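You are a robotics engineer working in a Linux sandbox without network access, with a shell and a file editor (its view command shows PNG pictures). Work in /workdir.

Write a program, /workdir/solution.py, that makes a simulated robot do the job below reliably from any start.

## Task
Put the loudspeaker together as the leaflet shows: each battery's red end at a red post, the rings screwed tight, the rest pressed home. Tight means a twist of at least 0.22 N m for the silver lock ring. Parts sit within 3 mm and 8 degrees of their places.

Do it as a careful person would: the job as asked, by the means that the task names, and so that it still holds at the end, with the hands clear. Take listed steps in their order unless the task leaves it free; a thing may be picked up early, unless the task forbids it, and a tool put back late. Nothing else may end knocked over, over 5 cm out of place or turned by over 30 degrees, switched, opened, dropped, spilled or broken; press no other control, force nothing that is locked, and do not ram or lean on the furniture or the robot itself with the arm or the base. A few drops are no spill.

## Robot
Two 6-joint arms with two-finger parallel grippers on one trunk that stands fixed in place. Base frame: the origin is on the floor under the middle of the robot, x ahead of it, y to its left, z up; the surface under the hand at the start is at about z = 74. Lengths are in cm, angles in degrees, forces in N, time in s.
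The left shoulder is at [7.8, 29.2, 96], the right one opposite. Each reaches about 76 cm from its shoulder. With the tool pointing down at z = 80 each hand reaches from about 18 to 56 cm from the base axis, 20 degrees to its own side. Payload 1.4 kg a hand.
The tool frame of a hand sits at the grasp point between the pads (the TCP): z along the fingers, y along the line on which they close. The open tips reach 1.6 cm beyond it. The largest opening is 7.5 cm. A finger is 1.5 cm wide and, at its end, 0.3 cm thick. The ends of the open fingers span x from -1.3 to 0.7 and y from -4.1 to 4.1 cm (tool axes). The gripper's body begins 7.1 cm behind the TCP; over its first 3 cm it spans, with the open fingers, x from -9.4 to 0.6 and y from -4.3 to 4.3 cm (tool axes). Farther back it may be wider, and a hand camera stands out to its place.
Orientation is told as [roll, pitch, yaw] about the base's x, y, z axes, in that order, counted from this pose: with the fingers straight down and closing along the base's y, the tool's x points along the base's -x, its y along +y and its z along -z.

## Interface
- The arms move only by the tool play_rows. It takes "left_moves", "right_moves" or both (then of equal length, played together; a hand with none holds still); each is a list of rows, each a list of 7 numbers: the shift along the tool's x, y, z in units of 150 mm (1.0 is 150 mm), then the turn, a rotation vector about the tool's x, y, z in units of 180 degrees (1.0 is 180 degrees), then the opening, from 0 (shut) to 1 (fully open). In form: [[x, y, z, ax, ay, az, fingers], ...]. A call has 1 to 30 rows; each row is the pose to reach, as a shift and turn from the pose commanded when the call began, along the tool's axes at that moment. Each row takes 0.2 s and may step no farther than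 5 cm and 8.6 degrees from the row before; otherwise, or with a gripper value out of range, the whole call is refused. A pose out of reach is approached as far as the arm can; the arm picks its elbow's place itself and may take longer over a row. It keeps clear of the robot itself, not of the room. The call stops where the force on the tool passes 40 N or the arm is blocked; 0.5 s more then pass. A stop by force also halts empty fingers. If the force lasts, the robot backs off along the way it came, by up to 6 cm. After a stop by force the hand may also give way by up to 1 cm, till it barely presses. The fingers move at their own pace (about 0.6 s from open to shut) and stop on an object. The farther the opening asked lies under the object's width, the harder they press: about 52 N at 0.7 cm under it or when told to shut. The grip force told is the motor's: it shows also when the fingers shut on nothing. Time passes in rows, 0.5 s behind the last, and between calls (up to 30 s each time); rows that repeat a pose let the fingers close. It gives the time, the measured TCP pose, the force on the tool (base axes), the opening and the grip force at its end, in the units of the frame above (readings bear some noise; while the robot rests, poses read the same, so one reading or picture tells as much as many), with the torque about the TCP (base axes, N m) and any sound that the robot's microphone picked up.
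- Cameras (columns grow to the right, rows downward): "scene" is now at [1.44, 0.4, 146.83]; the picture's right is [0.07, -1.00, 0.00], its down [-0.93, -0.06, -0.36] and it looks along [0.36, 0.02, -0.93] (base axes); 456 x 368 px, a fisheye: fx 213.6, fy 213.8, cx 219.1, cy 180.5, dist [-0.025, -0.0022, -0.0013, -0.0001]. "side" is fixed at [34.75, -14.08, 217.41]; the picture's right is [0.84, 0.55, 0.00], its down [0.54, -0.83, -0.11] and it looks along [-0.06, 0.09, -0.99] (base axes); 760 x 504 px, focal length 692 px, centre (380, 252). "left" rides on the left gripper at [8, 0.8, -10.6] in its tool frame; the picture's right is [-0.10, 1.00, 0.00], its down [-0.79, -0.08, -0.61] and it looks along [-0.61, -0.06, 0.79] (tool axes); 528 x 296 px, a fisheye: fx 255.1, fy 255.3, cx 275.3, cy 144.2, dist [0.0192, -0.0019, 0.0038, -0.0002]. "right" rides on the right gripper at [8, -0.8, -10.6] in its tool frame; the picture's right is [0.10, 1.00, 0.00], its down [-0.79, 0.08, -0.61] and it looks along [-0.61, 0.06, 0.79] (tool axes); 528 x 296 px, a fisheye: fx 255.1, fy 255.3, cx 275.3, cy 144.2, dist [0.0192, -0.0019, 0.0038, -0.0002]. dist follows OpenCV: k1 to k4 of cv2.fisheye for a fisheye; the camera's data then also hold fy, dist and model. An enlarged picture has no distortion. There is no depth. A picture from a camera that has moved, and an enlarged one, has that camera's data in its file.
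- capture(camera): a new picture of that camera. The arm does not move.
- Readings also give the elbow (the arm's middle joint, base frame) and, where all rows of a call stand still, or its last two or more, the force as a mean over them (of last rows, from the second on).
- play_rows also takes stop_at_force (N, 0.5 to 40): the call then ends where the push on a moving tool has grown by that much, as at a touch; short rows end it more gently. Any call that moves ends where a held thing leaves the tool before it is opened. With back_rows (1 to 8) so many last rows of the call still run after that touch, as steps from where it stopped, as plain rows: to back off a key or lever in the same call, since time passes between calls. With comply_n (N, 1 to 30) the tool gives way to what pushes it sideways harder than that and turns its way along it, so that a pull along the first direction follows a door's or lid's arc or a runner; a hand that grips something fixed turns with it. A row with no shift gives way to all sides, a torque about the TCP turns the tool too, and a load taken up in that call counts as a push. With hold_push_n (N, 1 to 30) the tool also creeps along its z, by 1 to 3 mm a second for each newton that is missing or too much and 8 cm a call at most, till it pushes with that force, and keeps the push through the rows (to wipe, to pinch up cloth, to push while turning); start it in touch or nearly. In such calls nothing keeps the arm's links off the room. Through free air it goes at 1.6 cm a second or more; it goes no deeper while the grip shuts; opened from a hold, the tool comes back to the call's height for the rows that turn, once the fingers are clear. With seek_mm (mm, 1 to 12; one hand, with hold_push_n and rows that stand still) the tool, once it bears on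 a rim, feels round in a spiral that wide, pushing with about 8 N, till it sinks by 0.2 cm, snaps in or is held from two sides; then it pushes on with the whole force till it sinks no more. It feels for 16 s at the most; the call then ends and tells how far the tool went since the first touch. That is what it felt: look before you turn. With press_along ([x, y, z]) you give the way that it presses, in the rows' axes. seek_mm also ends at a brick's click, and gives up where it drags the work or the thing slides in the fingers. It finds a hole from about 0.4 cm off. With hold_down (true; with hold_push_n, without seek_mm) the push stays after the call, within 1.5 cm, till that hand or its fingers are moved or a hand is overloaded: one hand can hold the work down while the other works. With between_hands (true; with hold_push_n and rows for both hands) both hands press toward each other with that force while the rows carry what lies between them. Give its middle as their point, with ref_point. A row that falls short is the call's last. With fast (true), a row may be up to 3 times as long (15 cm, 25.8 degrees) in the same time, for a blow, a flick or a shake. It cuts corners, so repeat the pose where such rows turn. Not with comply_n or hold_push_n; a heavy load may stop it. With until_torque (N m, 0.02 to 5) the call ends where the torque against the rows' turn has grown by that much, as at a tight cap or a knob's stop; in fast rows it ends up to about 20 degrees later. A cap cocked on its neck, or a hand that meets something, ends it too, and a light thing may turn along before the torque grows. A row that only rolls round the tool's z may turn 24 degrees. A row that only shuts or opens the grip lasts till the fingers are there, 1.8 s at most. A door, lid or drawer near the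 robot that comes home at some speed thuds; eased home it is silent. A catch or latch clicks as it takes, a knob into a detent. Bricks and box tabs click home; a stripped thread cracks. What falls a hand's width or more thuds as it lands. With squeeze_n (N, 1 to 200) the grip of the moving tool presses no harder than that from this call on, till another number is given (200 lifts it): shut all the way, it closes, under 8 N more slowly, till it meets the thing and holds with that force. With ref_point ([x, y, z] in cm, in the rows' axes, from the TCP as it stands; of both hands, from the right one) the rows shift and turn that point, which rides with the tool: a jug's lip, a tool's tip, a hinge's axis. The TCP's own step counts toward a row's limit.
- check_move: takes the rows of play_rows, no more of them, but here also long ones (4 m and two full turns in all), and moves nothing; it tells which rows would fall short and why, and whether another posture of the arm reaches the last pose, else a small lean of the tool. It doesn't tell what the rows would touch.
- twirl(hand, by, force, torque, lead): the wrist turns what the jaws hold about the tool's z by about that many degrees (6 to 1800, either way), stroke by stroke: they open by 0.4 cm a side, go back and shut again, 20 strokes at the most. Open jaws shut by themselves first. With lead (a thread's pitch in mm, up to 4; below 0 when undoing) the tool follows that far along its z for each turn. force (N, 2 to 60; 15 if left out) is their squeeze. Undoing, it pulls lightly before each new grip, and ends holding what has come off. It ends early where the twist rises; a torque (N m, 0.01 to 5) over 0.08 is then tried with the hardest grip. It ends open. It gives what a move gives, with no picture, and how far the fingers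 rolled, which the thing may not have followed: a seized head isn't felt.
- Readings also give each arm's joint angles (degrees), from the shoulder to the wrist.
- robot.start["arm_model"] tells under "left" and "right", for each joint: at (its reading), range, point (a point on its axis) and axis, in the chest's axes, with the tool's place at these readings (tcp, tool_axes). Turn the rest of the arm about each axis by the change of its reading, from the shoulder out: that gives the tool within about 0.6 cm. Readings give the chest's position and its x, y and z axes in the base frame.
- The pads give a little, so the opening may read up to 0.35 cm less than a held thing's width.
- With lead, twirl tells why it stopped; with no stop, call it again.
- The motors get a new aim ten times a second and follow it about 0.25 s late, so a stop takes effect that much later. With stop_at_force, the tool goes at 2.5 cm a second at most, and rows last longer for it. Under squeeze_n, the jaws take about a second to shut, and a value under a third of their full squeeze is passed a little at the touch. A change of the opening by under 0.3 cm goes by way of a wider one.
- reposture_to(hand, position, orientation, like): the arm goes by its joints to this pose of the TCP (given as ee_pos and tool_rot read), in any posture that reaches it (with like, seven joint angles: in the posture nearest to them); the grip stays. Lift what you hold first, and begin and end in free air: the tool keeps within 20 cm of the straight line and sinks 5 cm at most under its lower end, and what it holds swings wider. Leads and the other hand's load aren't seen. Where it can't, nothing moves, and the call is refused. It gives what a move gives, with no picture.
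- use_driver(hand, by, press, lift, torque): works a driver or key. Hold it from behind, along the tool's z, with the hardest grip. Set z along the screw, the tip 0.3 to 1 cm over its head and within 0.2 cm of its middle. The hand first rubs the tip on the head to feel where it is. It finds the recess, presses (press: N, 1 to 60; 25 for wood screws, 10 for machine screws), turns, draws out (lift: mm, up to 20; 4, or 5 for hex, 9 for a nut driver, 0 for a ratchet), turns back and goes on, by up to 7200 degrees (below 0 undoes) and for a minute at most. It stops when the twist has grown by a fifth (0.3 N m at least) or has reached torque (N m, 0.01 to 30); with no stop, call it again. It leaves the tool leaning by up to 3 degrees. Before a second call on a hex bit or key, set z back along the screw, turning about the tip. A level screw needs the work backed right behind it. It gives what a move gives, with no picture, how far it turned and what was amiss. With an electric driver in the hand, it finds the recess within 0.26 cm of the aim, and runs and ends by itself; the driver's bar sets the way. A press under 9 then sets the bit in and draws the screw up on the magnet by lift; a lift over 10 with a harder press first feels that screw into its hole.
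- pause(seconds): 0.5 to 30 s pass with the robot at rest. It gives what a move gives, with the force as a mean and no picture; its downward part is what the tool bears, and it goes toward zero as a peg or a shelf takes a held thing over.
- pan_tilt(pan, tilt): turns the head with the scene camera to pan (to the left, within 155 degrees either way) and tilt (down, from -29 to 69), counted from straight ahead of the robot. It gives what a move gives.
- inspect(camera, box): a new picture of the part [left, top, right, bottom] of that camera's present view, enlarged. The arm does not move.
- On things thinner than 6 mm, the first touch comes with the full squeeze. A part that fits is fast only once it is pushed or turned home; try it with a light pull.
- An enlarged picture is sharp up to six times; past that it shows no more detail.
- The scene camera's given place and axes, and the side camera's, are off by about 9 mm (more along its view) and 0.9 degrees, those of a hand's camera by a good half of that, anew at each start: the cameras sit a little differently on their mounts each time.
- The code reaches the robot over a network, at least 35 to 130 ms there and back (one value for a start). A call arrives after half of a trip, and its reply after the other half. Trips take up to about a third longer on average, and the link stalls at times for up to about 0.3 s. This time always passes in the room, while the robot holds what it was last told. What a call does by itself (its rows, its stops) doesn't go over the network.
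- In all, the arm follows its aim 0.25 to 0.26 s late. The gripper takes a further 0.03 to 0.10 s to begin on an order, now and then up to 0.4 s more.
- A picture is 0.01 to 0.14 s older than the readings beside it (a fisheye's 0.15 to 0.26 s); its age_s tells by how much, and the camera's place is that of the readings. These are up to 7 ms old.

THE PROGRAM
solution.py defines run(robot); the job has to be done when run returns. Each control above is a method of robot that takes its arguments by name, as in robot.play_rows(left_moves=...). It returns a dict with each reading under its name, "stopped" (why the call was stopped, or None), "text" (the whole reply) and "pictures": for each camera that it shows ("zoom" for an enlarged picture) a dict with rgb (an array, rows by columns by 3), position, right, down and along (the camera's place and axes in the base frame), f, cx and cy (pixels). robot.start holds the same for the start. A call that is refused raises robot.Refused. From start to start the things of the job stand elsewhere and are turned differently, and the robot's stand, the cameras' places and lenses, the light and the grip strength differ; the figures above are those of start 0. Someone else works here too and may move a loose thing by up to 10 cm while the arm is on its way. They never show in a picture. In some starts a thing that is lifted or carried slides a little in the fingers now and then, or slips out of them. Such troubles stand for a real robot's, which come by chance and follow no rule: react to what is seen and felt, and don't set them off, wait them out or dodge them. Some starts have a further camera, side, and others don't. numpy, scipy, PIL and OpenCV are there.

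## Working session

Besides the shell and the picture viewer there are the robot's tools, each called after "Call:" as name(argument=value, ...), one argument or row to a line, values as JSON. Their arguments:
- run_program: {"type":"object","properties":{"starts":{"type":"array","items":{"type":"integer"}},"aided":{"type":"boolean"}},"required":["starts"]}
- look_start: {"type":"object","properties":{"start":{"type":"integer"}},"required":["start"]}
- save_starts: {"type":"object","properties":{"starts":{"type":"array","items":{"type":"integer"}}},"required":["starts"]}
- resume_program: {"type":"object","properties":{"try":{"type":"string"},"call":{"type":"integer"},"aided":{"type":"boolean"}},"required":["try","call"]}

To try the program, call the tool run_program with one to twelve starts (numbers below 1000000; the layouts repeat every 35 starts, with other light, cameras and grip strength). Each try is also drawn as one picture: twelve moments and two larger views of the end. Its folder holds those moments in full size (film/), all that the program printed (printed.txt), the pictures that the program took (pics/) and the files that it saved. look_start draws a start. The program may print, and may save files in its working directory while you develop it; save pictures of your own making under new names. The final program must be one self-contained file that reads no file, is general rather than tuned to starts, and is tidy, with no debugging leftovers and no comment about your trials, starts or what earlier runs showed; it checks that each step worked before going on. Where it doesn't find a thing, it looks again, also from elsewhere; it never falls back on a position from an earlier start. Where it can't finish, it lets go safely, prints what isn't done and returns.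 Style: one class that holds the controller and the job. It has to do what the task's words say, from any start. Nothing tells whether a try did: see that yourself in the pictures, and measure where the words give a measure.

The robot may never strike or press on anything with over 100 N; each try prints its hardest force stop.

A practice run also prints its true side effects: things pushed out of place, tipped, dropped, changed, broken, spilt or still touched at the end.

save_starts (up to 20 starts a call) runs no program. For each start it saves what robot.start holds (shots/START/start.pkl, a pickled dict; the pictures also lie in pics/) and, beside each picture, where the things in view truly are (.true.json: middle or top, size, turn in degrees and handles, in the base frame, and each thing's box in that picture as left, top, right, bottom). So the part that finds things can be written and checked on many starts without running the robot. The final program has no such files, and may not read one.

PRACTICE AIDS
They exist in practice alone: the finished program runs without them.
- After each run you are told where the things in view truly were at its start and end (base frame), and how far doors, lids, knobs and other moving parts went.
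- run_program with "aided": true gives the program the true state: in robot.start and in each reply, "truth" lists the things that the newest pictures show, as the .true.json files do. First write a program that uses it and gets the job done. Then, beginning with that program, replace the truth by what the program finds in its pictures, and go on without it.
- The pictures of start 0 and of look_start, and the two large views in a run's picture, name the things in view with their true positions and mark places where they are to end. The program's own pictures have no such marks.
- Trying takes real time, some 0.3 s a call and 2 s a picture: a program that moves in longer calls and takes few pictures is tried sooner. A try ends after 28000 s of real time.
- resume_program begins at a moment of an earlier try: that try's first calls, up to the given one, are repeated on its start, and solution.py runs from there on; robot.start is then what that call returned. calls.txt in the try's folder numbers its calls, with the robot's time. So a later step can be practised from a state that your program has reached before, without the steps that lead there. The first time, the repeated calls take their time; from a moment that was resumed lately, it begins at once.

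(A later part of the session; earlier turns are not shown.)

```bash
cd /workdir && cat src/25_gripper.py src/28_arm.py src/30_parts.py
```

```text
# ---------------------------------------------------------------- the gripper's shape

FINGER_OUTLINE = np.array([(0.65, 2.03, -4.21), (0.64, 0.755, -1.14), (0.62, 0.283, 1.55), (0.62, 0.13, 1.62),
                           (0.54, 0.01, 1.616), (-0.47, 0.006, 1.593), (-1.745, 0.007, 0.18), (-4.4, 0.185, -2.75)])
FINGER_SECTIONS = [(1.62, -0.47, 0.63, 0.3), (-1.14, -2.95, 0.65, 0.76), (-5.6, -7.0, 0.7, 2.65)]


def finger_edges(opening):
    """Edge samples of the fingers' outline as the hand's camera sees it."""
    points, tangents = [], []
    for side in (1, -1):
        corners = (FINGER_OUTLINE + [0, opening / 2, 0]) * [1, side, 1]
        for a, b in zip(corners, corners[1:]):
            count = int(length(b - a) / 0.12) + 2
            points.append(a + (np.arange(count)[:, None] + 0.5) / count * (b - a))
            tangents.append(np.tile(unit(b - a), (count, 1)))
    points = np.vstack(points)
    return points, np.vstack(tangents), np.full(len(points), 0.12), np.zeros((len(points), 3), np.float32)


def box_corners(xs, ys, zs):
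    return np.array([(x, y, z) for x in xs for y in ys for z in zs], float)


def gripper_pieces(opening):
    """Convex pieces, as corners in the tool frame: two tips, two finger roots and the slide."""
    pieces = []
    for sections in zip(FINGER_SECTIONS, FINGER_SECTIONS[1:]):
        for side in (1, -1):
            pieces.append(np.vstack([box_corners((back, front), side * (opening / 2 + np.array([0, thick])), [z])
                                     for z, back, front, thick in sections]))
    half = max(4.6, opening / 2 + 2.8)
    return pieces + [box_corners((-9.4, 0.9), (-half, half), (-5.5, -9.5))]


def mask_convex(view, pieces, margin):
    """Marks what convex pieces cover, and `margin` pixels round them, as unusable."""
    for corners in pieces:
        hull = cv2.convexHull(project(view, corners).clip(-9000, 9000).astype(np.int32))
        cv2.fillConvexPoly(view.usable, hull, 0)
        cv2.polylines(view.usable, [hull], True, 0, 2 * margin + 1)


HAND_CORNERS = np.vstack([box_corners((6.6, 9.4), (-2.1, 2.1), (-9.2, -12.2)), gripper_pieces(7.5)[-1],
                          box_corners((-8, -0.5), (-3.5, 3.5), [-21]), box_corners([0], (-4, 4), [1.6])])
CAMERA_BODY = box_corners((-0.85, 0, 0.85), (-0.85, 0.85), (-1.8, -0.85, 0.1))


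def filled(corners, gap):
    """Points on the sides of a box with eight corners, about `gap` apart."""
    grid = corners.reshape(2, 2, 2, 3)
    counts = [int(np.linalg.norm(np.diff(grid, axis=k), axis=-1).max() / gap) + 2 for k in range(3)]
    blends = [np.c_[np.linspace(1, 0, n), np.linspace(0, 1, n)] for n in counts]
    points = np.einsum('ai,bj,ck,ijkd->abcd', *blends, grid)
    side = np.ones(counts, bool)
    side[1:-1, 1:-1, 1:-1] = False
    return points[side]


@lru_cache(None)
def gripper_points(narrow, wide):
    """Points on the fingertips and on the rest of the hand while the jaws move between two openings."""
    tips, rest = [], [filled(gripper_pieces(wide)[-1], 2.0), filled(box_corners((-8, -0.5), (-3.5, 3.5), (-10, -21)), 3.6),
                      np.linspace((1, 0, -11.2), (6.5, 0, -11.2), 6)]
    for side in (1, -1):
        for z in np.arange(1.62, -5.6, -0.3):
            back, front, thick = (np.interp(-z, *np.array(FINGER_SECTIONS).T[[0, k]] * [[-1], [1]]) for k in (1, 2, 3))
            xs = np.linspace(back, front, 4 if z > 1.5 else 3)
            if z > -1.2:
                tips += [(x, side * (wide / 2 + thick), z) for x in xs]
                tips += [(x, side * narrow / 2, z) for x in (xs if z > 1.5 else (back, front))]
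            elif round(z / 0.3) % 2:
                rest.append([(x, side * y, z) for x in xs for y in (narrow / 2, wide / 2 + thick)])
    return np.array(tips), np.vstack(rest)


def hand_points(arm, narrow, wide):
    """The gripper's points, with those of this arm's camera added to the rest."""
    tips, rest = gripper_points(round(narrow, 1), round(wide, 1))
    return tips, np.vstack([rest, apply(arm.mount, CAMERA_BODY)])


def depth_in_finger(points):
    """How far points lie inside the outline of a finger's face."""
    x, z = points[..., 0], points[..., 2]
    return np.minimum(np.minimum(0.63 - x, 1.6 - z), 0.744 * (x + 0.47) + 0.668 * (1.6 - z))


# ---------------------------------------------------------------- the arms

SIDES = {'left': 1, 'right': -1}
TOOL_DOWN = np.diag([-1.0, 1, -1, 1])
WRIST = np.array([-4.4, 0, -16.63])
LINKS = [((6, 0, 96), Z), ((2, 0, 0), Y), ((0, 0, 26.4), Y), ((24.5, 0, 6), Y), ((0, 0, -7.4), X), ((0, 0, 0), Z)]
JOINT_LOW = np.array([-100, -80, -68, -176, -86, -116])
JOINT_HIGH = np.array([100, 110, 80, -4, 86, 116])
JOINT_STOPS = np.array([(-140, -87, -87, -177.6, -87.6, -117.6), (140, 117, 84.5, -2.4, 87.6, 117.6)])


def joint_frames(hand, joints):
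    """The frame behind each joint, and last the tool's, for one set of angles or a stack of them."""
    pose, frames = shift(0, 30 * SIDES[hand], 0), []
    for (link, axis), joint in zip(LINKS, np.radians(joints).T):
        cross = np.zeros((4, 4))
        cross[:3, :3] = np.cross(np.eye(3), axis)
        pose = pose @ (shift(link) + np.multiply.outer(np.sin(joint), cross)
                       + np.multiply.outer(1 - np.cos(joint), cross @ cross))
        frames.append(pose)
    return frames + [pose @ TOOL_DOWN @ shift(-WRIST)]


def forward(hand, joints):
    return joint_frames(hand, joints)[-1]


def solve_joints(hand, tools):
    """Joint angles for a tool pose or a stack of them; the elbow reads too straight where out of reach."""
    wrist = tools[..., :3, 3] + tools[..., :3, :3] @ WRIST - [6, 30 * SIDES[hand], 96]
    pan = np.arctan2(wrist[..., 1], wrist[..., 0])
    axes, cos, sin = tools[..., :3, :3] * [-1, 1, -1], np.cos(pan)[..., None], np.sin(pan)[..., None]
    out, across = cos * axes[..., 0, :] + sin * axes[..., 1, :], cos * axes[..., 1, :] - sin * axes[..., 0, :]
    pitch = np.arctan2(out[..., 2], axes[..., 2, 2])
    roll, spin = -np.arcsin(across[..., 2].clip(-1, 1)), np.arctan2(across[..., 0], across[..., 1])
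    x = np.hypot(wrist[..., 0], wrist[..., 1]) - 2 + 7.4 * np.sin(pitch)
    z = wrist[..., 2] + 7.4 * np.cos(pitch)
    upper, fore = 26.4, np.hypot(24.5, 6)
    bend = np.arccos(((x * x + z * z - upper ** 2 - fore ** 2) / (2 * upper * fore)).clip(-1, 1))
    shoulder = np.arctan2(x, z) - np.arctan2(fore * np.sin(bend), upper + fore * np.cos(bend))
    elbow = bend - np.arctan2(24.5, 6)
    return np.degrees(np.stack([pan, shoulder, elbow, pitch - shoulder - elbow, roll, spin], -1))


def read_joints(reply, hand):
    """The joint angles of a reply, refined by the tool's place, which is told more finely."""
    told, side = reply[hand + '_joint angles'], SIDES[hand]
    joints = np.array([-side * told[0], told[1], told[3] - 90, told[4] - 90, side * (told[5] - 90), side * told[6]])
    point = forward(hand, joints)[:3, 3]
    effects = np.radians(jacobian(hand, joints, point)[:3])
    return joints + effects.T @ np.linalg.solve(effects @ effects.T + 0.01 * np.eye(3), reply[hand + '_ee_pos'] - point)


def tool_attitude(yaw, tilt, roll=0.0):
    """The tool facing `yaw`, its fingers swung forward by `tilt` from straight down."""
    return turn(Z, yaw) @ turn(Y, -tilt) @ turn(X, roll) @ TOOL_DOWN


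# What is unknown about an arm: joint offsets, sag under its weight, the place of its base, and a
# remainder (shift and turn of the tool) that holds only near the present posture.
OFFSET, SAG, BASE, REMAINDER = slice(0, 6), slice(6, 12), slice(12, 15), slice(15, 21)
ERROR_SPREAD = np.r_[0.8, 0.7, 0.8, 3, 1.8, 3, 0, 0.5, 0.5, 1, 1, 0.5, 1.4, 1.4, 0.4, [0.16] * 3, [0.008] * 3]
STIFFNESS = np.radians([80, 80, 80, 10, 10, 10])
GIVE = 0.03  # cm a newton that a pushing tool reads lower than it is
MOST_WOUND = 11.0  # degrees by which a pushing tool may trail its command for long
LEARNING = np.array([0.4, 0.3, 0.3, 0.7, 0.7, 0.7])
RUN_UP = np.array([0.3, 0.85, 0.6, 0.65, 0.65, 0.65])


def burden(joints):
    """The weight that each joint bears, in rough shares."""
    shoulder, elbow, pitch = np.radians(np.cumsum(joints[..., 1:4], -1)).T
    roll, spin = np.radians(joints[..., 4:]).T
    return np.array([0 * spin, np.sin(shoulder), np.cos(elbow), -np.sin(pitch), -np.sin(roll) * np.cos(pitch),
                     np.sin(pitch) * np.sin(spin)]).T


def friction(joints):
    """How far each joint trails its command."""
    return np.array([0.28, 0.6, 0.5, 0.55, 0.5, 0.5]) + np.array([0, 1.0, 0.25, 0, 0, 0]) * np.abs(burden(joints))


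def joint_errors(arm, joints):
    return arm.errors[OFFSET] + arm.errors[SAG] * burden(joints)


def true_joints(arm):
    return arm.joints + joint_errors(arm, arm.joints)


def true_tool(arm):
    tool = shift(arm.errors[BASE]) @ forward(arm.name, true_joints(arm))
    return motion_about(tool[:3, 3], arm.errors[REMAINDER]) @ tool


def true_joints_for(arm, tool):
    return solve_joints(arm.name, shift(-arm.errors[BASE]) @ motion_about(tool[:3, 3], -arm.errors[REMAINDER]) @ tool)


def read_joints_for(arm, tool):
    true = true_joints_for(arm, tool)
    return true - joint_errors(arm, true - joint_errors(arm, true - arm.errors[OFFSET]))


def swung_up(arm, tool, height):
    """The pose from which the shoulder alone lowers the tool by `height` to `tool`."""
    motion = jacobian(arm.name, true_joints_for(arm, tool), tool[:3, 3] - arm.errors[BASE])[:, 1]
    return motion_about(tool[:3, 3], motion * height / motion[2]) @ tool


def jacobian(hand, joints, point):
    """Shift of a point on the tool (cm) and the tool's turn for each radian of each joint."""
    frames = joint_frames(hand, joints)
    axes = [frame[:3, :3] @ axis for frame, (_, axis) in zip(frames, LINKS)]
    return np.array([np.r_[np.cross(axis, point - frame[:3, 3]), axis] for frame, axis in zip(frames, axes)]).T


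def joint_effects(arm, point):
    return np.radians(jacobian(arm.name, true_joints(arm), point - arm.errors[BASE]))


def wind_up(effects, force, torque=0.0):
    """By how much the soft joints must be led to give a force, and a torque about the vertical."""
    return np.degrees(np.r_[np.array(force) / 100, 0, 0, torque] @ effects) / STIFFNESS


def error_effects(arm, point):
    """How each of an arm's errors shifts and turns the hand about a point."""
    per_degree = joint_effects(arm, point)
    remainder = np.eye(6)
    remainder[:3, 3:] = np.cross(np.eye(3), point - true_tool(arm)[:3, 3]).T
    return np.hstack([per_degree, per_degree * burden(arm.joints), np.eye(6, 3), remainder])


def fewest_joints(effects, miss):
    """Joint steps that remove most of a miss (in tolerances), leaving coarse or needless joints alone."""
    scatter = np.array([0.07, 0.2, 0.35, 0.06, 0.06, 0.08])
    best = np.inf, None
    for choice in range(1, 64):
        used = (choice >> np.arange(6)) % 2 == 1
        step = np.zeros(6)
        step[used] = np.linalg.solve(effects[:, used].T @ effects[:, used] + 0.15 * np.eye(used.sum()),
                                     effects[:, used].T @ miss)
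        cost = length(miss - effects @ step) ** 2 + length(effects * scatter * used) ** 2 * 0.5
        best = min(best, (cost + 0.15 * step @ step + 0.03 * used.sum(), step), key=lambda item: item[0])
    return best[1]


# ---------------------------------------------------------------- the kit

TABLE, MAT, TABLE_EDGE, LEAFLET = 74.0, 75.1, -28.5, 20.5
BAY, COLLAR, DECK = 6.62, 7.1, 3.6
PINS = [(2.47, 9.97), (2.47, -9.97)]
PEGS = [(1.71, 1.8), (0.61, -1.8)]
SHAFT, PORT, TWEETER_HOLES = (-1.4, 0), (1.4, 0), [(0, 2.75), (0, -2.75)]
# Boxes on both sides of the jig's middle line: range ahead, range aside, height over the mat.
FIXTURES = [((-21.45, 7.5), (0, 29.9), 0.0), ((-19.1, -18.6), (6.4, 10.6), 0.45), ((-17.0, -16.5), (6.4, 10.6), 0.45),
            ((-19.3, -16.3), (0, 1.8), 0.8), ((-1.3, 24), (31.9, 70), 5.6), ((1, 22), (35, 70), 9.0)]


def case_solids():
    solids = [block(DARK, (5.97, 24.52), 0, 0.38, corner=0.5), block(DARK, (5.97, 21), 0.38, 2.38, corner=0.5),
              block(AIR, (5.44, 20.47), 0.38, 2.38, corner=0.24)]
    for side, pin, peg in zip((1, -1), PINS, PEGS):
        bay = (0, side * BAY)
        solids += [block(DARK, (3.53, 0.33), 0.38, 2.84, (0, side * 11.4)),
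                   block(DARK, (2.52, 7.08), 0.38, 1.02, bay), block(AIR, (2.02, 6.58), 0.38, 1.02, bay),
                   block(DARK, (4.02, 0.54), 0.38, 0.78, (0, side * 1.8)), rod(LIGHT, 0.24, 0.78, 1.5, peg, 0.1),
                   rod(DARK, 0.5, 0.38, 2.38, pin), rod(DARK, 0.195, 2.38, 3.02, pin, 0.1)]
        for end in (1, -1):
            solids += [block(METAL, (1.2, 0.22), 1.02, 1.89, (0, side * BAY + end * 3.4)),
                       block(LIGHT, (0.586, 2.775), 0, 0.325, (end * 3.353, side * 11.458)),
                       block(LIGHT, (2.2, 0.586), 0, 0.325, (end * 1.96, side * 12.553))]
    return solids


def baffle_solids():
    solids = [lathe(TEAL, [(0.48, 0), (0.55, 0.07), (0.55, 1.13), (0.48, 1.2)], core=(2.45, 9.95))]
    for at in (0, COLLAR), (0, -COLLAR):
        solids += [rod(TEAL, 2.366, 1.2, 2.0, at, 0.07), lathe(AIR, [(2.12, 0), (2.12, 1.93), (2.19, 2.001)], at)]
    for radius, places in (0.8, TWEETER_HOLES + [PORT]), (0.324, [SHAFT]), (0.23, PINS):
        solids += [lathe(AIR, [(radius, 0), (radius, 1.13), (radius + 0.07, 1.201)], at) for at in places]
    return solids


def board_solids():
    return [block(BLUE, (4.4, 5.0), 0, 0.16, corner=0.285), *(rod(AIR, 0.25, 0, 0.16, at) for at in PEGS),
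            block(METAL, (1.38, 1.38), 0.16, 1.39, SHAFT), rod(METAL, 0.293, 1.39, 4.0, SHAFT, 0.08),
            rod(METAL, 0.32, 0.16, 0.91, (-0.5, 1.8)), rod(METAL, 0.32, 0.16, 0.91, (-1.4, 1.8)),
            block(DARK, (0.98, 0.98), 0.16, 0.23, (0.5, 0))]


SOLIDS = {
    'case': case_solids(),
    'battery': [lathe(PURPLE, [(0.815, 0.02), (0.905, 0.11), (0.905, 4.85)]), rod(RED, 0.905, 4.85, 6.38, bevel=0.09),
                paint(rod(METAL, 0.8, 0, 0.1)), paint(rod(METAL, 0.8, 6.3, 6.4)), rod(METAL, 0.353, 6.3, 6.49)],
    'board': board_solids(),
    'baffle': baffle_solids(),
    'woofer': [lathe(METAL, [(1.19, 0), (1.27, 0.08), (1.27, 0.8)]),
               lathe(DARK, [(1.34, 0.8), (2.22, 1.7), (2.22, 1.92), (2.37, 1.921), (2.37, 2.53), (2.3, 2.6)]),
               rod(AIR, 1.99, 2.41, 2.6), lathe(AIR, [(0.555, 2.1), (1.605, 2.41)]), paint(rod(YELLOW, 1.605, 2.0, 2.42)),
               paint(rod(DARK, 0.555, 2.0, 2.42))],
    'ring': [rod(METAL, 2.8, 0, 1.9, bevel=0.07),
             lathe(AIR, [(2.53, 0), (2.53, 1.3), (2.14, 1.301), (2.14, 1.54), (2.41, 1.541), (2.41, 1.9)])],
    'grille': [lathe(DARK, [(2.285, 0), (2.365, 0.08), (2.365, 0.9), (2.265, 1.0)])],
    'tweeter': [lathe(DARK, [(0.695, 0), (0.795, 0.1), (0.795, 1.0)]), rod(ORANGE, 1.143, 1.0, 1.9, bevel=0.08),
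                paint(rod(METAL, 1.2, 1.8, 1.9)), rod(DARK, 0.739, 1.8, 1.9)],
    'tube': [lathe(LIGHT, [(0.72, 0), (0.8, 0.08), (0.8, 1.42), (1.0, 1.421), (1.0, 2.2)]),
             lathe(AIR, [(0.59, 0), (0.59, 2.04), (0.75, 2.201)]), paint(rod(DARK, 0.68, 0.1, 2.0))],
    'knob': [rod(YELLOW, 0.88, 0, 1.5, bevel=0.1), rod(AIR, 0.32, 0, 1.1)],
    'bumper': [block(ORANGE, (5.8, 1.6), 0, 3.2, corner=0.42), block(AIR, (3.8, 0.54), 0, 2.6)],
}


@lru_cache(None)
def shape_of(kind):
    return build_shape(SOLIDS[kind], 0.2 if kind in ('case', 'baffle') else 0.1)


def middle_of(thing):
    return apply(thing.pose, shape_of(thing.kind).middle)


def hold(width, centre, reach, closing=Y, bearings=(0,), cost=0.0):
    """Two opposite patches that the pads can pinch; `reach` is their half size, across and along."""
    frames = [shift(centre) @ turn(Z, bearing) @ swing(Y, closing) for bearing in bearings]
    return Record(width=width, frames=frames, reach=reach, cost=cost)


def part(marks, seats, entry, snug, holds, spins=36, rests=(0, 180), let_go=0.0, push=10.0, presses=(), twist=2.0,
         mouth=None):
    """What the job needs to know of a kind of part.

    `marks` are its telling colours, `rests` the tilts at which it can lie and `spins` its symmetry.
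    Heights over the seat: at `entry` it first meets the kit, at `mouth` (if that is lower) its own
    hole or blade, under `snug` it is well in, and from `let_go` it may be released and pushed home at
    its `presses`.  It is set in with up to `push` newtons, lined up within `twist` degrees.
    """
    return Record(marks=marks, seats=seats, entry=entry, snug=snug, holds=holds, rests=rests, let_go=let_go, push=push,
                  presses=presses, twist=twist, mouth=mouth or entry,
                  spins=np.array([turn(Z, 360 * k / spins) for k in range(spins)]))


def press(point, opening=0.0, closing=None):
    """A place where the two fingertips push a part home, and the line they must then lie on, if any."""
    return Record(point=np.array(point, float), opening=opening, closing=closing)


ALL_ROUND, BOTH_WAYS = range(0, 360, 15), (0, 180)
PARTS = {
    'battery': part([PURPLE, RED], [shift(0, y, 1.3) @ turn(X, 90) @ shift(0, 0, -3.25) for y in (BAY, -BAY)], 1.4, 0.8,
                    [hold(1.8, (0, 0, 3.25), (0, 1.2)), hold(6.5, (0, 0, 3.25), (0.5, 0.5), Z, BOTH_WAYS, 3)],
                    rests=(90,), let_go=0.8, push=5, presses=[press((0, 0.83, 3.25), 0.7, X)], twist=1.5),
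    'board': part([BLUE], [shift(0, 0, 0.8)], 0.75, 0.25, [hold(0.59, (*SHAFT, 2.8), (0, 1.1), bearings=ALL_ROUND)],
                  spins=1, rests=(0,), push=4, twist=1.0),
    'baffle': part([TEAL], [shift(0, 0, 2.4)], 2.4, 0.35,
                   [hold(4.73, (0, y, 1.6), (0, 0.33), bearings=ALL_ROUND) for y in (COLLAR, -COLLAR)],
                   spins=1, rests=(0,), push=5, presses=[press((0.8, y, 1.2)) for y in (4.1, -4.1)], twist=0.4),
    'woofer': part([DARK, YELLOW], [shift(0, y, 2.5) for y in (COLLAR, -COLLAR)], 1.0, 0.35,
                   [hold(4.7, (0, 0, 2.26), (0, 0.28)), hold(2.5, (0, 0, 0.42), (0, 0.35), cost=2)],
                   rests=(0, 59, 180), let_go=0.25, push=4),
    'ring': part([], [shift(0, y, 3.8) for y in (COLLAR, -COLLAR)], 1.3, 0.65, [hold(5.6, (0, 0, 0.95), (0, 0.85))],
                 rests=(0, 90, 180), push=4),
    'grille': part([DARK], [shift(0, y, 5.33) for y in (COLLAR, -COLLAR)], 0.4, 0.42, [hold(4.7, (0, 0, 0.5), (0, 0.4))],
                   rests=(0, 90), push=6, presses=[press((0, 0, 1.0), 2.0)]),
    'tweeter': part([ORANGE, DARK], [shift(*at, DECK - 1.0) for at in TWEETER_HOLES], 1.0, 0.55,
                    [hold(2.3, (0, 0, 1.42), (0, 0.4)), hold(1.6, (0, 0, 0.52), (0, 0.42), cost=2),
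                     hold(1.9, (0, 0, 0.95), (0.5, 0.5), Z, BOTH_WAYS, 2)],
                    rests=(0, 70, 180), let_go=0.5, presses=[press((0, 0, 1.9), 1.5)]),
    'tube': part([], [shift(*PORT, DECK - 1.42)], 1.42, 0.85,
                 [hold(2.0, (0, 0, 1.8), (0, 0.38)), hold(2.2, (0, 0, 1.1), (0.55, 0.55), Z, BOTH_WAYS, 2)],
                 rests=(0, 81, 180), let_go=0.8, presses=[press((0, 0, 2.2), 1.45)]),
    'knob': part([YELLOW], [shift(*SHAFT, 3.72)], 1.05, 0.55,
                 [hold(1.76, (0, 0, 0.72), (0, 0.65)), hold(1.5, (0, 0, 0.75), (0.5, 0.5), Z, BOTH_WAYS, 2)],
                 rests=(0, 90, 180), let_go=0.5, presses=[press((0, 0, 1.5), 0.3)]),
    'bumper': part([ORANGE], [shift(0, y, 0.4) for y in (11.42, -11.42)], 3.2, 1.55,
                   [hold(1.6, (0, 0, 1.6), (2.4, 1.5)), hold(5.8, (0, 0, 1.6), (0.4, 1.5), X, cost=0.5),
                    hold(3.2, (0, 0, 1.6), (2.4, 0.7), Z, BOTH_WAYS, 1)],
                   spins=2, rests=(0, 90, 180), let_go=1.5, presses=[press((0, 0, 3.2))], twist=1.0, mouth=2.44),
}
```

```bash
cd /workdir && cat src/35_planning.py
```

```text
# ---------------------------------------------------------------- heights and clearance

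CELL = 0.125
MAP_CORNER, MAP_SIZE = np.array([0.0, -70.0]), (760, 1120)
MARGINS = (0.04, 0.15, 0.3, 0.6, 1.2, 2.4)
CROWDING = (np.inf, 3.0, 1.0, 0.4, 0.15, 0.0)
PLATFORM_FRONT, PLATFORM_TOP = 16.9, 85.4


def cells_of(points):
    cell = ((points[..., :2] - MAP_CORNER) / CELL).astype(np.int32)
    return cell[..., 0].clip(0, MAP_SIZE[0] - 1), cell[..., 1].clip(0, MAP_SIZE[1] - 1)


def widened(heights, radius):
    size = 2 * int(round(radius / CELL)) + 1
    return cv2.dilate(heights, cv2.getStructuringElement(cv2.MORPH_ELLIPSE, (size, size)))


def relief(ground, things):
    """Height maps of the ground with the things on it, one for each margin of safety."""
    sure, loose = ground.copy(), np.zeros_like(ground)
    for thing in things:
        points = apply(thing.pose, shape_of(thing.kind).skin)
        np.maximum.at(sure if thing.seated else loose, cells_of(points), points[:, 2])
    heights = np.maximum(sure, widened(loose, 0.25))
    return np.array([widened(heights, margin) + np.float32(margin) for margin in MARGINS])


def gaps(heights, tools, points):
    """The least height of points, carried by each of a stack of tool poses, over a height map."""
    spots = np.einsum('nij,pj->npi', tools[:, :3, :3].astype(np.float32), points.astype(np.float32), optimize=True)
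    spots += tools[:, None, :3, 3].astype(np.float32)
    return (spots[..., 2] - heights[cells_of(spots)]).min(1)


def crowding_cost(arm, maps, tools, narrow, wide):
    """How close the hand comes to anything at each pose; infinite where it would touch."""
    cost = np.zeros(len(tools))
    for points, spare in zip(hand_points(arm, narrow, wide), (0, 2)):
        near = np.flatnonzero(np.isfinite(cost))
        for level in range(4 - spare // 2, -1, -1):
            near = near[gaps(maps[level + spare], tools[near], points) < 0] if len(near) else near
            cost[near] += CROWDING[level]
    return cost


def body_clearance(hand, tools):
    """How far a hand keeps from the robot's platform and from its own shoulder."""
    x, y, z = np.moveaxis(tools[..., :3, :3] @ HAND_CORNERS.T + tools[..., :3, 3:], -2, 0)
    platform = np.maximum(x - PLATFORM_FRONT + (y / 30) ** 2, z - PLATFORM_TOP)
    return np.minimum(np.minimum(platform, x - 5), np.hypot(x - 6, y - 30 * SIDES[hand]) - 5.8).min(-1)


def posture_cost(arm, tools):
    """How awkward each of a stack of tool poses is for an arm; infinite where it is out of reach."""
    true = solve_joints(arm.name, shift(-arm.errors[BASE]) @ tools)
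    read = true - joint_errors(arm, true)
    room = np.minimum(read - JOINT_LOW, JOINT_HIGH - read)
    room[:, 2] = np.minimum(room[:, 2], true[:, 2] - JOINT_LOW[2])
    cost = np.sum((1 - room / [12, 12, 35, 12, 12, 25]).clip(0) ** 2 * [2, 2, 4, 2, 2, 2], -1)
    lean = np.degrees(np.arcsin(-tools[:, 2, 0].clip(-1, 1)))
    cost += ((lean - 12) / 22) ** 2 + (tools[:, 2, 1] / 0.3) ** 2 + ((12 - room[:, 2]) / 4).clip(0) ** 2
    cost[(room.min(-1) < 2) | (tools[:, 2, 2] > -0.45)] = np.inf
    near = np.flatnonzero(np.isfinite(cost) & (tools[:, 0, 3] < 42))
    clearance = np.minimum(body_clearance(arm.name, forward(arm.name, read[near])),
                           body_clearance(arm.name, tools[near]) + 2)
    cost[near] += np.where(clearance < 1.9, np.inf, np.interp(clearance, (1.9, 3.2, 5), (7, 1.5, 0)))
    return cost


def way_out(tools):
    """The direction in which the jaws leave a thing: as nearly upward as their faces allow."""
    closing = tools[..., :3, 1]
    return unit(Z - closing * closing[..., 2:])


def blindness_cost(arm, maps, tools, above):
    """How deep the line from the camera, in the poses above, to the grasp runs through things or the platform."""
    eyes, aims = (above @ arm.mount)[:, :3, 3], tools[:, :3, 3] + tools[:, :3, 2]
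    lines = aims + np.linspace(0.08, 0.95, 15)[:, None, None] * (eyes - aims)
    in_platform = np.minimum(PLATFORM_FRONT + 0.5 - lines[..., 0], PLATFORM_TOP - lines[..., 2])
    return 2.5 * np.maximum(maps[0][cells_of(lines)] - lines[..., 2], in_platform).max(0).clip(0, 2)


def mishap_cost(arm, tools):
    """What counts against poses like those in which the arm has met a setback in this step."""
    cost = np.zeros(len(tools))
    for pose in arm.mishaps:
        unlikeness = 3 - np.sum(tools[:, :3, :3] * pose[:3, :3], (1, 2))
        cost += 4 * np.exp(-unlikeness / 0.19) * (np.linalg.norm(tools[:, :3, 3] - pose[:3, 3], axis=1) < 7)
    return cost


def stance_cost(arm, maps, tools, width, spare, fine=False):
    """The cost of working at each tool pose with the jaws `spare` wider than a thing.

    Fine work also shuns a straight elbow, with which small moves go astray.
    """
    above = tools.copy()
    above[:, :3, 3] += 2.5 * way_out(tools)
    cost = np.maximum(posture_cost(arm, tools), posture_cost(arm, above))
    able = np.flatnonzero(np.isfinite(cost))
    cost[able] += crowding_cost(arm, maps, tools[able], width, min(width + spare, 7.5))
    able = np.flatnonzero(np.isfinite(cost))
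    cost[able] += blindness_cost(arm, maps, tools[able], above[able]) + mishap_cost(arm, tools[able])
    if fine:
        elbows = solve_joints(arm.name, shift(-arm.errors[BASE]) @ tools[able])[:, 2]
        cost[able] += ((-42 - elbows) / 9).clip(0) ** 2
    return cost


def end_on_cost(arm, kind, grasps):
    """What counts against grasps in which the camera looks along a small part's axis and so cannot see it tilt."""
    sights = unit(shape_of(kind).middle - (grasps.tools @ arm.mount)[:, :3, 3])
    return 4 * (1 - np.degrees(np.arccos(np.abs(sights[:, 2]))) / 32).clip(0) * (shape_of(kind).radius < 3.7)


# ---------------------------------------------------------------- grasps

FINGERTIP = np.array([0.45, 0, 1.6])
ATTITUDES = np.array([tool_attitude(yaw, tilt, roll) for yaw in range(-120, 121, 10)
                      for tilt in range(0, 61, 5) for roll in (0, -8, 8, -16, 16, -24, 24)])


@lru_cache(None)
def grasps_of(kind):
    """Ways to hold a part: tool poses in its frame, with their widths and costs."""
    specks = shape_of(kind).specks
    tools, widths, costs = [], [], []
    for pinch in PARTS[kind].holds:
        across, along = pinch.reach
        patch = np.array([(x, 0, z) for x in np.linspace(-across, across, 15 if across else 1)
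                          for z in np.linspace(-along, along, 15)])
        for swung in range(-180, 180, 6 if len(pinch.frames) < 3 else 9):
            attitude = turn(Y, swung) @ TOOL_DOWN
            for tool, cost in pinches(attitude, patch, pinch.reach):
                for frame in pinch.frames:
                    local = apply(inverse(frame @ tool), specks)
                    beside = np.abs(local[:, 1]) - pinch.width / 2
                    if not np.any((beside > 0.08) & (beside < 2) & (depth_in_finger(local) > -0.15)):
                        tools.append(frame @ tool)
                        widths.append(pinch.width)
                        costs.append(1.5 * (cost + pinch.cost))
    return Record(tools=np.array(tools), widths=np.array(widths), costs=np.array(costs), rough=False)


def pinches(attitude, patch, reach):
    """Places of the tool, at one attitude, at which the pads cover enough of a patch."""
    found = {}
    for down in (Z, -Z, X, -X):
        ahead = -down @ attitude[:3, 2]
        if ahead < 0.55:
            continue
        aside = np.cross(Y, down)
        tip = attitude[:3, :3] @ [0.05 - 0.45 * down @ attitude[:3, 0], 0, 1.6]
        half, broad = np.abs(down)[[0, 2]] @ reach, np.abs(aside)[[0, 2]] @ reach
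        for offset in (0,) if broad < 1 else (0, broad - 0.6, 0.6 - broad):
            for depth in (0.3, 0.45, 0.6, 0.8, 1.1, 1.5):
                tool = shift(down * (half - depth) + aside * offset - tip) @ attitude
                local = apply(inverse(tool), patch)
                inside = depth_in_finger(local) * (local[:, 0] > -1.0)
                if inside.max() > 0.15 and depth < 2 * half + 0.85:
                    span = length(np.ptp(local[inside > 0.05], axis=0))
                    cost = 0.12 / inside.max() ** 2 * 0.5 + 0.5 / (span + 0.1) + 0.2 * abs(offset)
                    found[depth, offset, tuple(down)] = tool, cost
    return found.values()


def facing_axes(kind, closings):
    """For directions in a part's frame, the nearest ones along which jaws lie flat on it."""
    sideways = closings * [1, 1, 0]
    if len(PARTS[kind].spins) < 3:
        sideways *= np.abs(sideways) == np.abs(sideways).max(-1, keepdims=True)
    endwise = np.abs(closings[..., 2:]) > np.linalg.norm(sideways, axis=-1, keepdims=True)
    return unit(np.where(endwise, closings * Z, sideways))


def rough_grasps(arm, thing):
    """Grasps with the jaws askew to a part, for one that lies where no square grasp reaches."""
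    shape = shape_of(thing.kind)
    size, top = shape.high - shape.low, apply(thing.pose, shape.points)[:, 2].max()
    lengthwise = np.eye(3)[size.argmax()] * (size.max() - np.median(size)) / 2
    aims = apply(thing.pose, shape.middle + np.outer((0, -1, 1), lengthwise))
    aims = np.vstack([aims, np.maximum(aims, [-np.inf, -np.inf, top - 0.55])])
    tools = np.vstack([shift(aim) @ ATTITUDES @ shift(-0.1, 0, -1.3) for aim in aims])
    costs = np.repeat([6, 7, 7, 7.5, 8.5, 8.5], len(ATTITUDES))
    postures, tools = posture_cost(arm, tools), inverse(thing.pose) @ tools
    closings = tools[:, :3, 1]
    skew = np.degrees(np.arccos(np.sum(closings * facing_axes(thing.kind, closings), 1).clip(0, 1)))
    costs = costs + (skew / 16) ** 2
    best = np.argsort(postures + costs)[:min(600, np.isfinite(postures).sum())]
    tools, costs = tools[best], costs[best]
    local = np.einsum('nji,npj->npi', tools[:, :3, :3], shape.specks - tools[:, None, :3, 3])
    sides = np.where(depth_in_finger(local) > -0.25, local[..., 1], np.nan)
    low, high = np.fmin.reduce(sides, 1), np.fmax.reduce(sides, 1)
    tools[:, :3, 3] += tools[:, :3, 1] * (low + high)[:, None] / 2
    fits = high - low < 6.2
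    return Record(tools=tools[fits], widths=np.ceil(5 * (high - low)[fits]) / 5, costs=costs[fits], rough=True)


def squared(kind, grip):
    """The pose of a part in the hand once the jaws have turned it square to them."""
    face = grip[:3, :3] @ facing_axes(kind, grip[1, :3])
    grip = shift(Z) @ swing(face, Y) @ shift(-Z) @ grip
    return shift(0, -apply(grip, shape_of(kind).middle)[1], 0) @ grip


# ---------------------------------------------------------------- seating

HANDY_SPOTS = [(33, 0), (44, 0), (34, 20), (34, -20), (46, 20), (46, -20)]
DETOUR = 12.0
PATIENCE = 4500.0
NUDGES = [(0, 0), (0, 0), (0.13, 0), (-0.13, 0), (0, 0.1), (0, -0.1)]
SCREW_STEP, THREAD, TIGHT = 8, 730, 0.34


def open_way(grasps, costs):
    """A way that leaves it for later where the part is laid down."""
    return Record(grasps=grasps, costs=costs, poses=[None] * len(costs), final=np.zeros(len(costs), bool))


def wiggles(force):
    """Rows of sideways force and of twist that work a caught part into its seat."""
    steps = np.arange(16)
    sways = np.c_[np.cos(steps * np.pi / 4), np.sin(steps * np.pi / 4), 0.08 * np.sin(steps * np.pi / 4)]
    return [*(force * sways * np.minimum((steps + 2) / 8, 1)[:, None]), (0, 0, 0), (0, 0, 0)]


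def deviation(kind, pose, seat):
    """How far a part is beside its seat and over it, and by how many degrees it is turned."""
    middle = shape_of(kind).middle
    off = apply(pose, middle) - apply(seat, middle)
    spins = PARTS[kind].spins
    degrees = angle(pose[:3, 2], seat[:3, 2]) if len(spins) > 2 else min(apart(pose, spun)[1] for spun in seat @ spins)
    return length(off[:2]), off[2], degrees


def nearly_seated(kind, pose, seat):
    aside, high, degrees = deviation(kind, pose, seat)
    return aside < 0.6 and high < max(PARTS[kind].entry, 0.5) and degrees < 15
```

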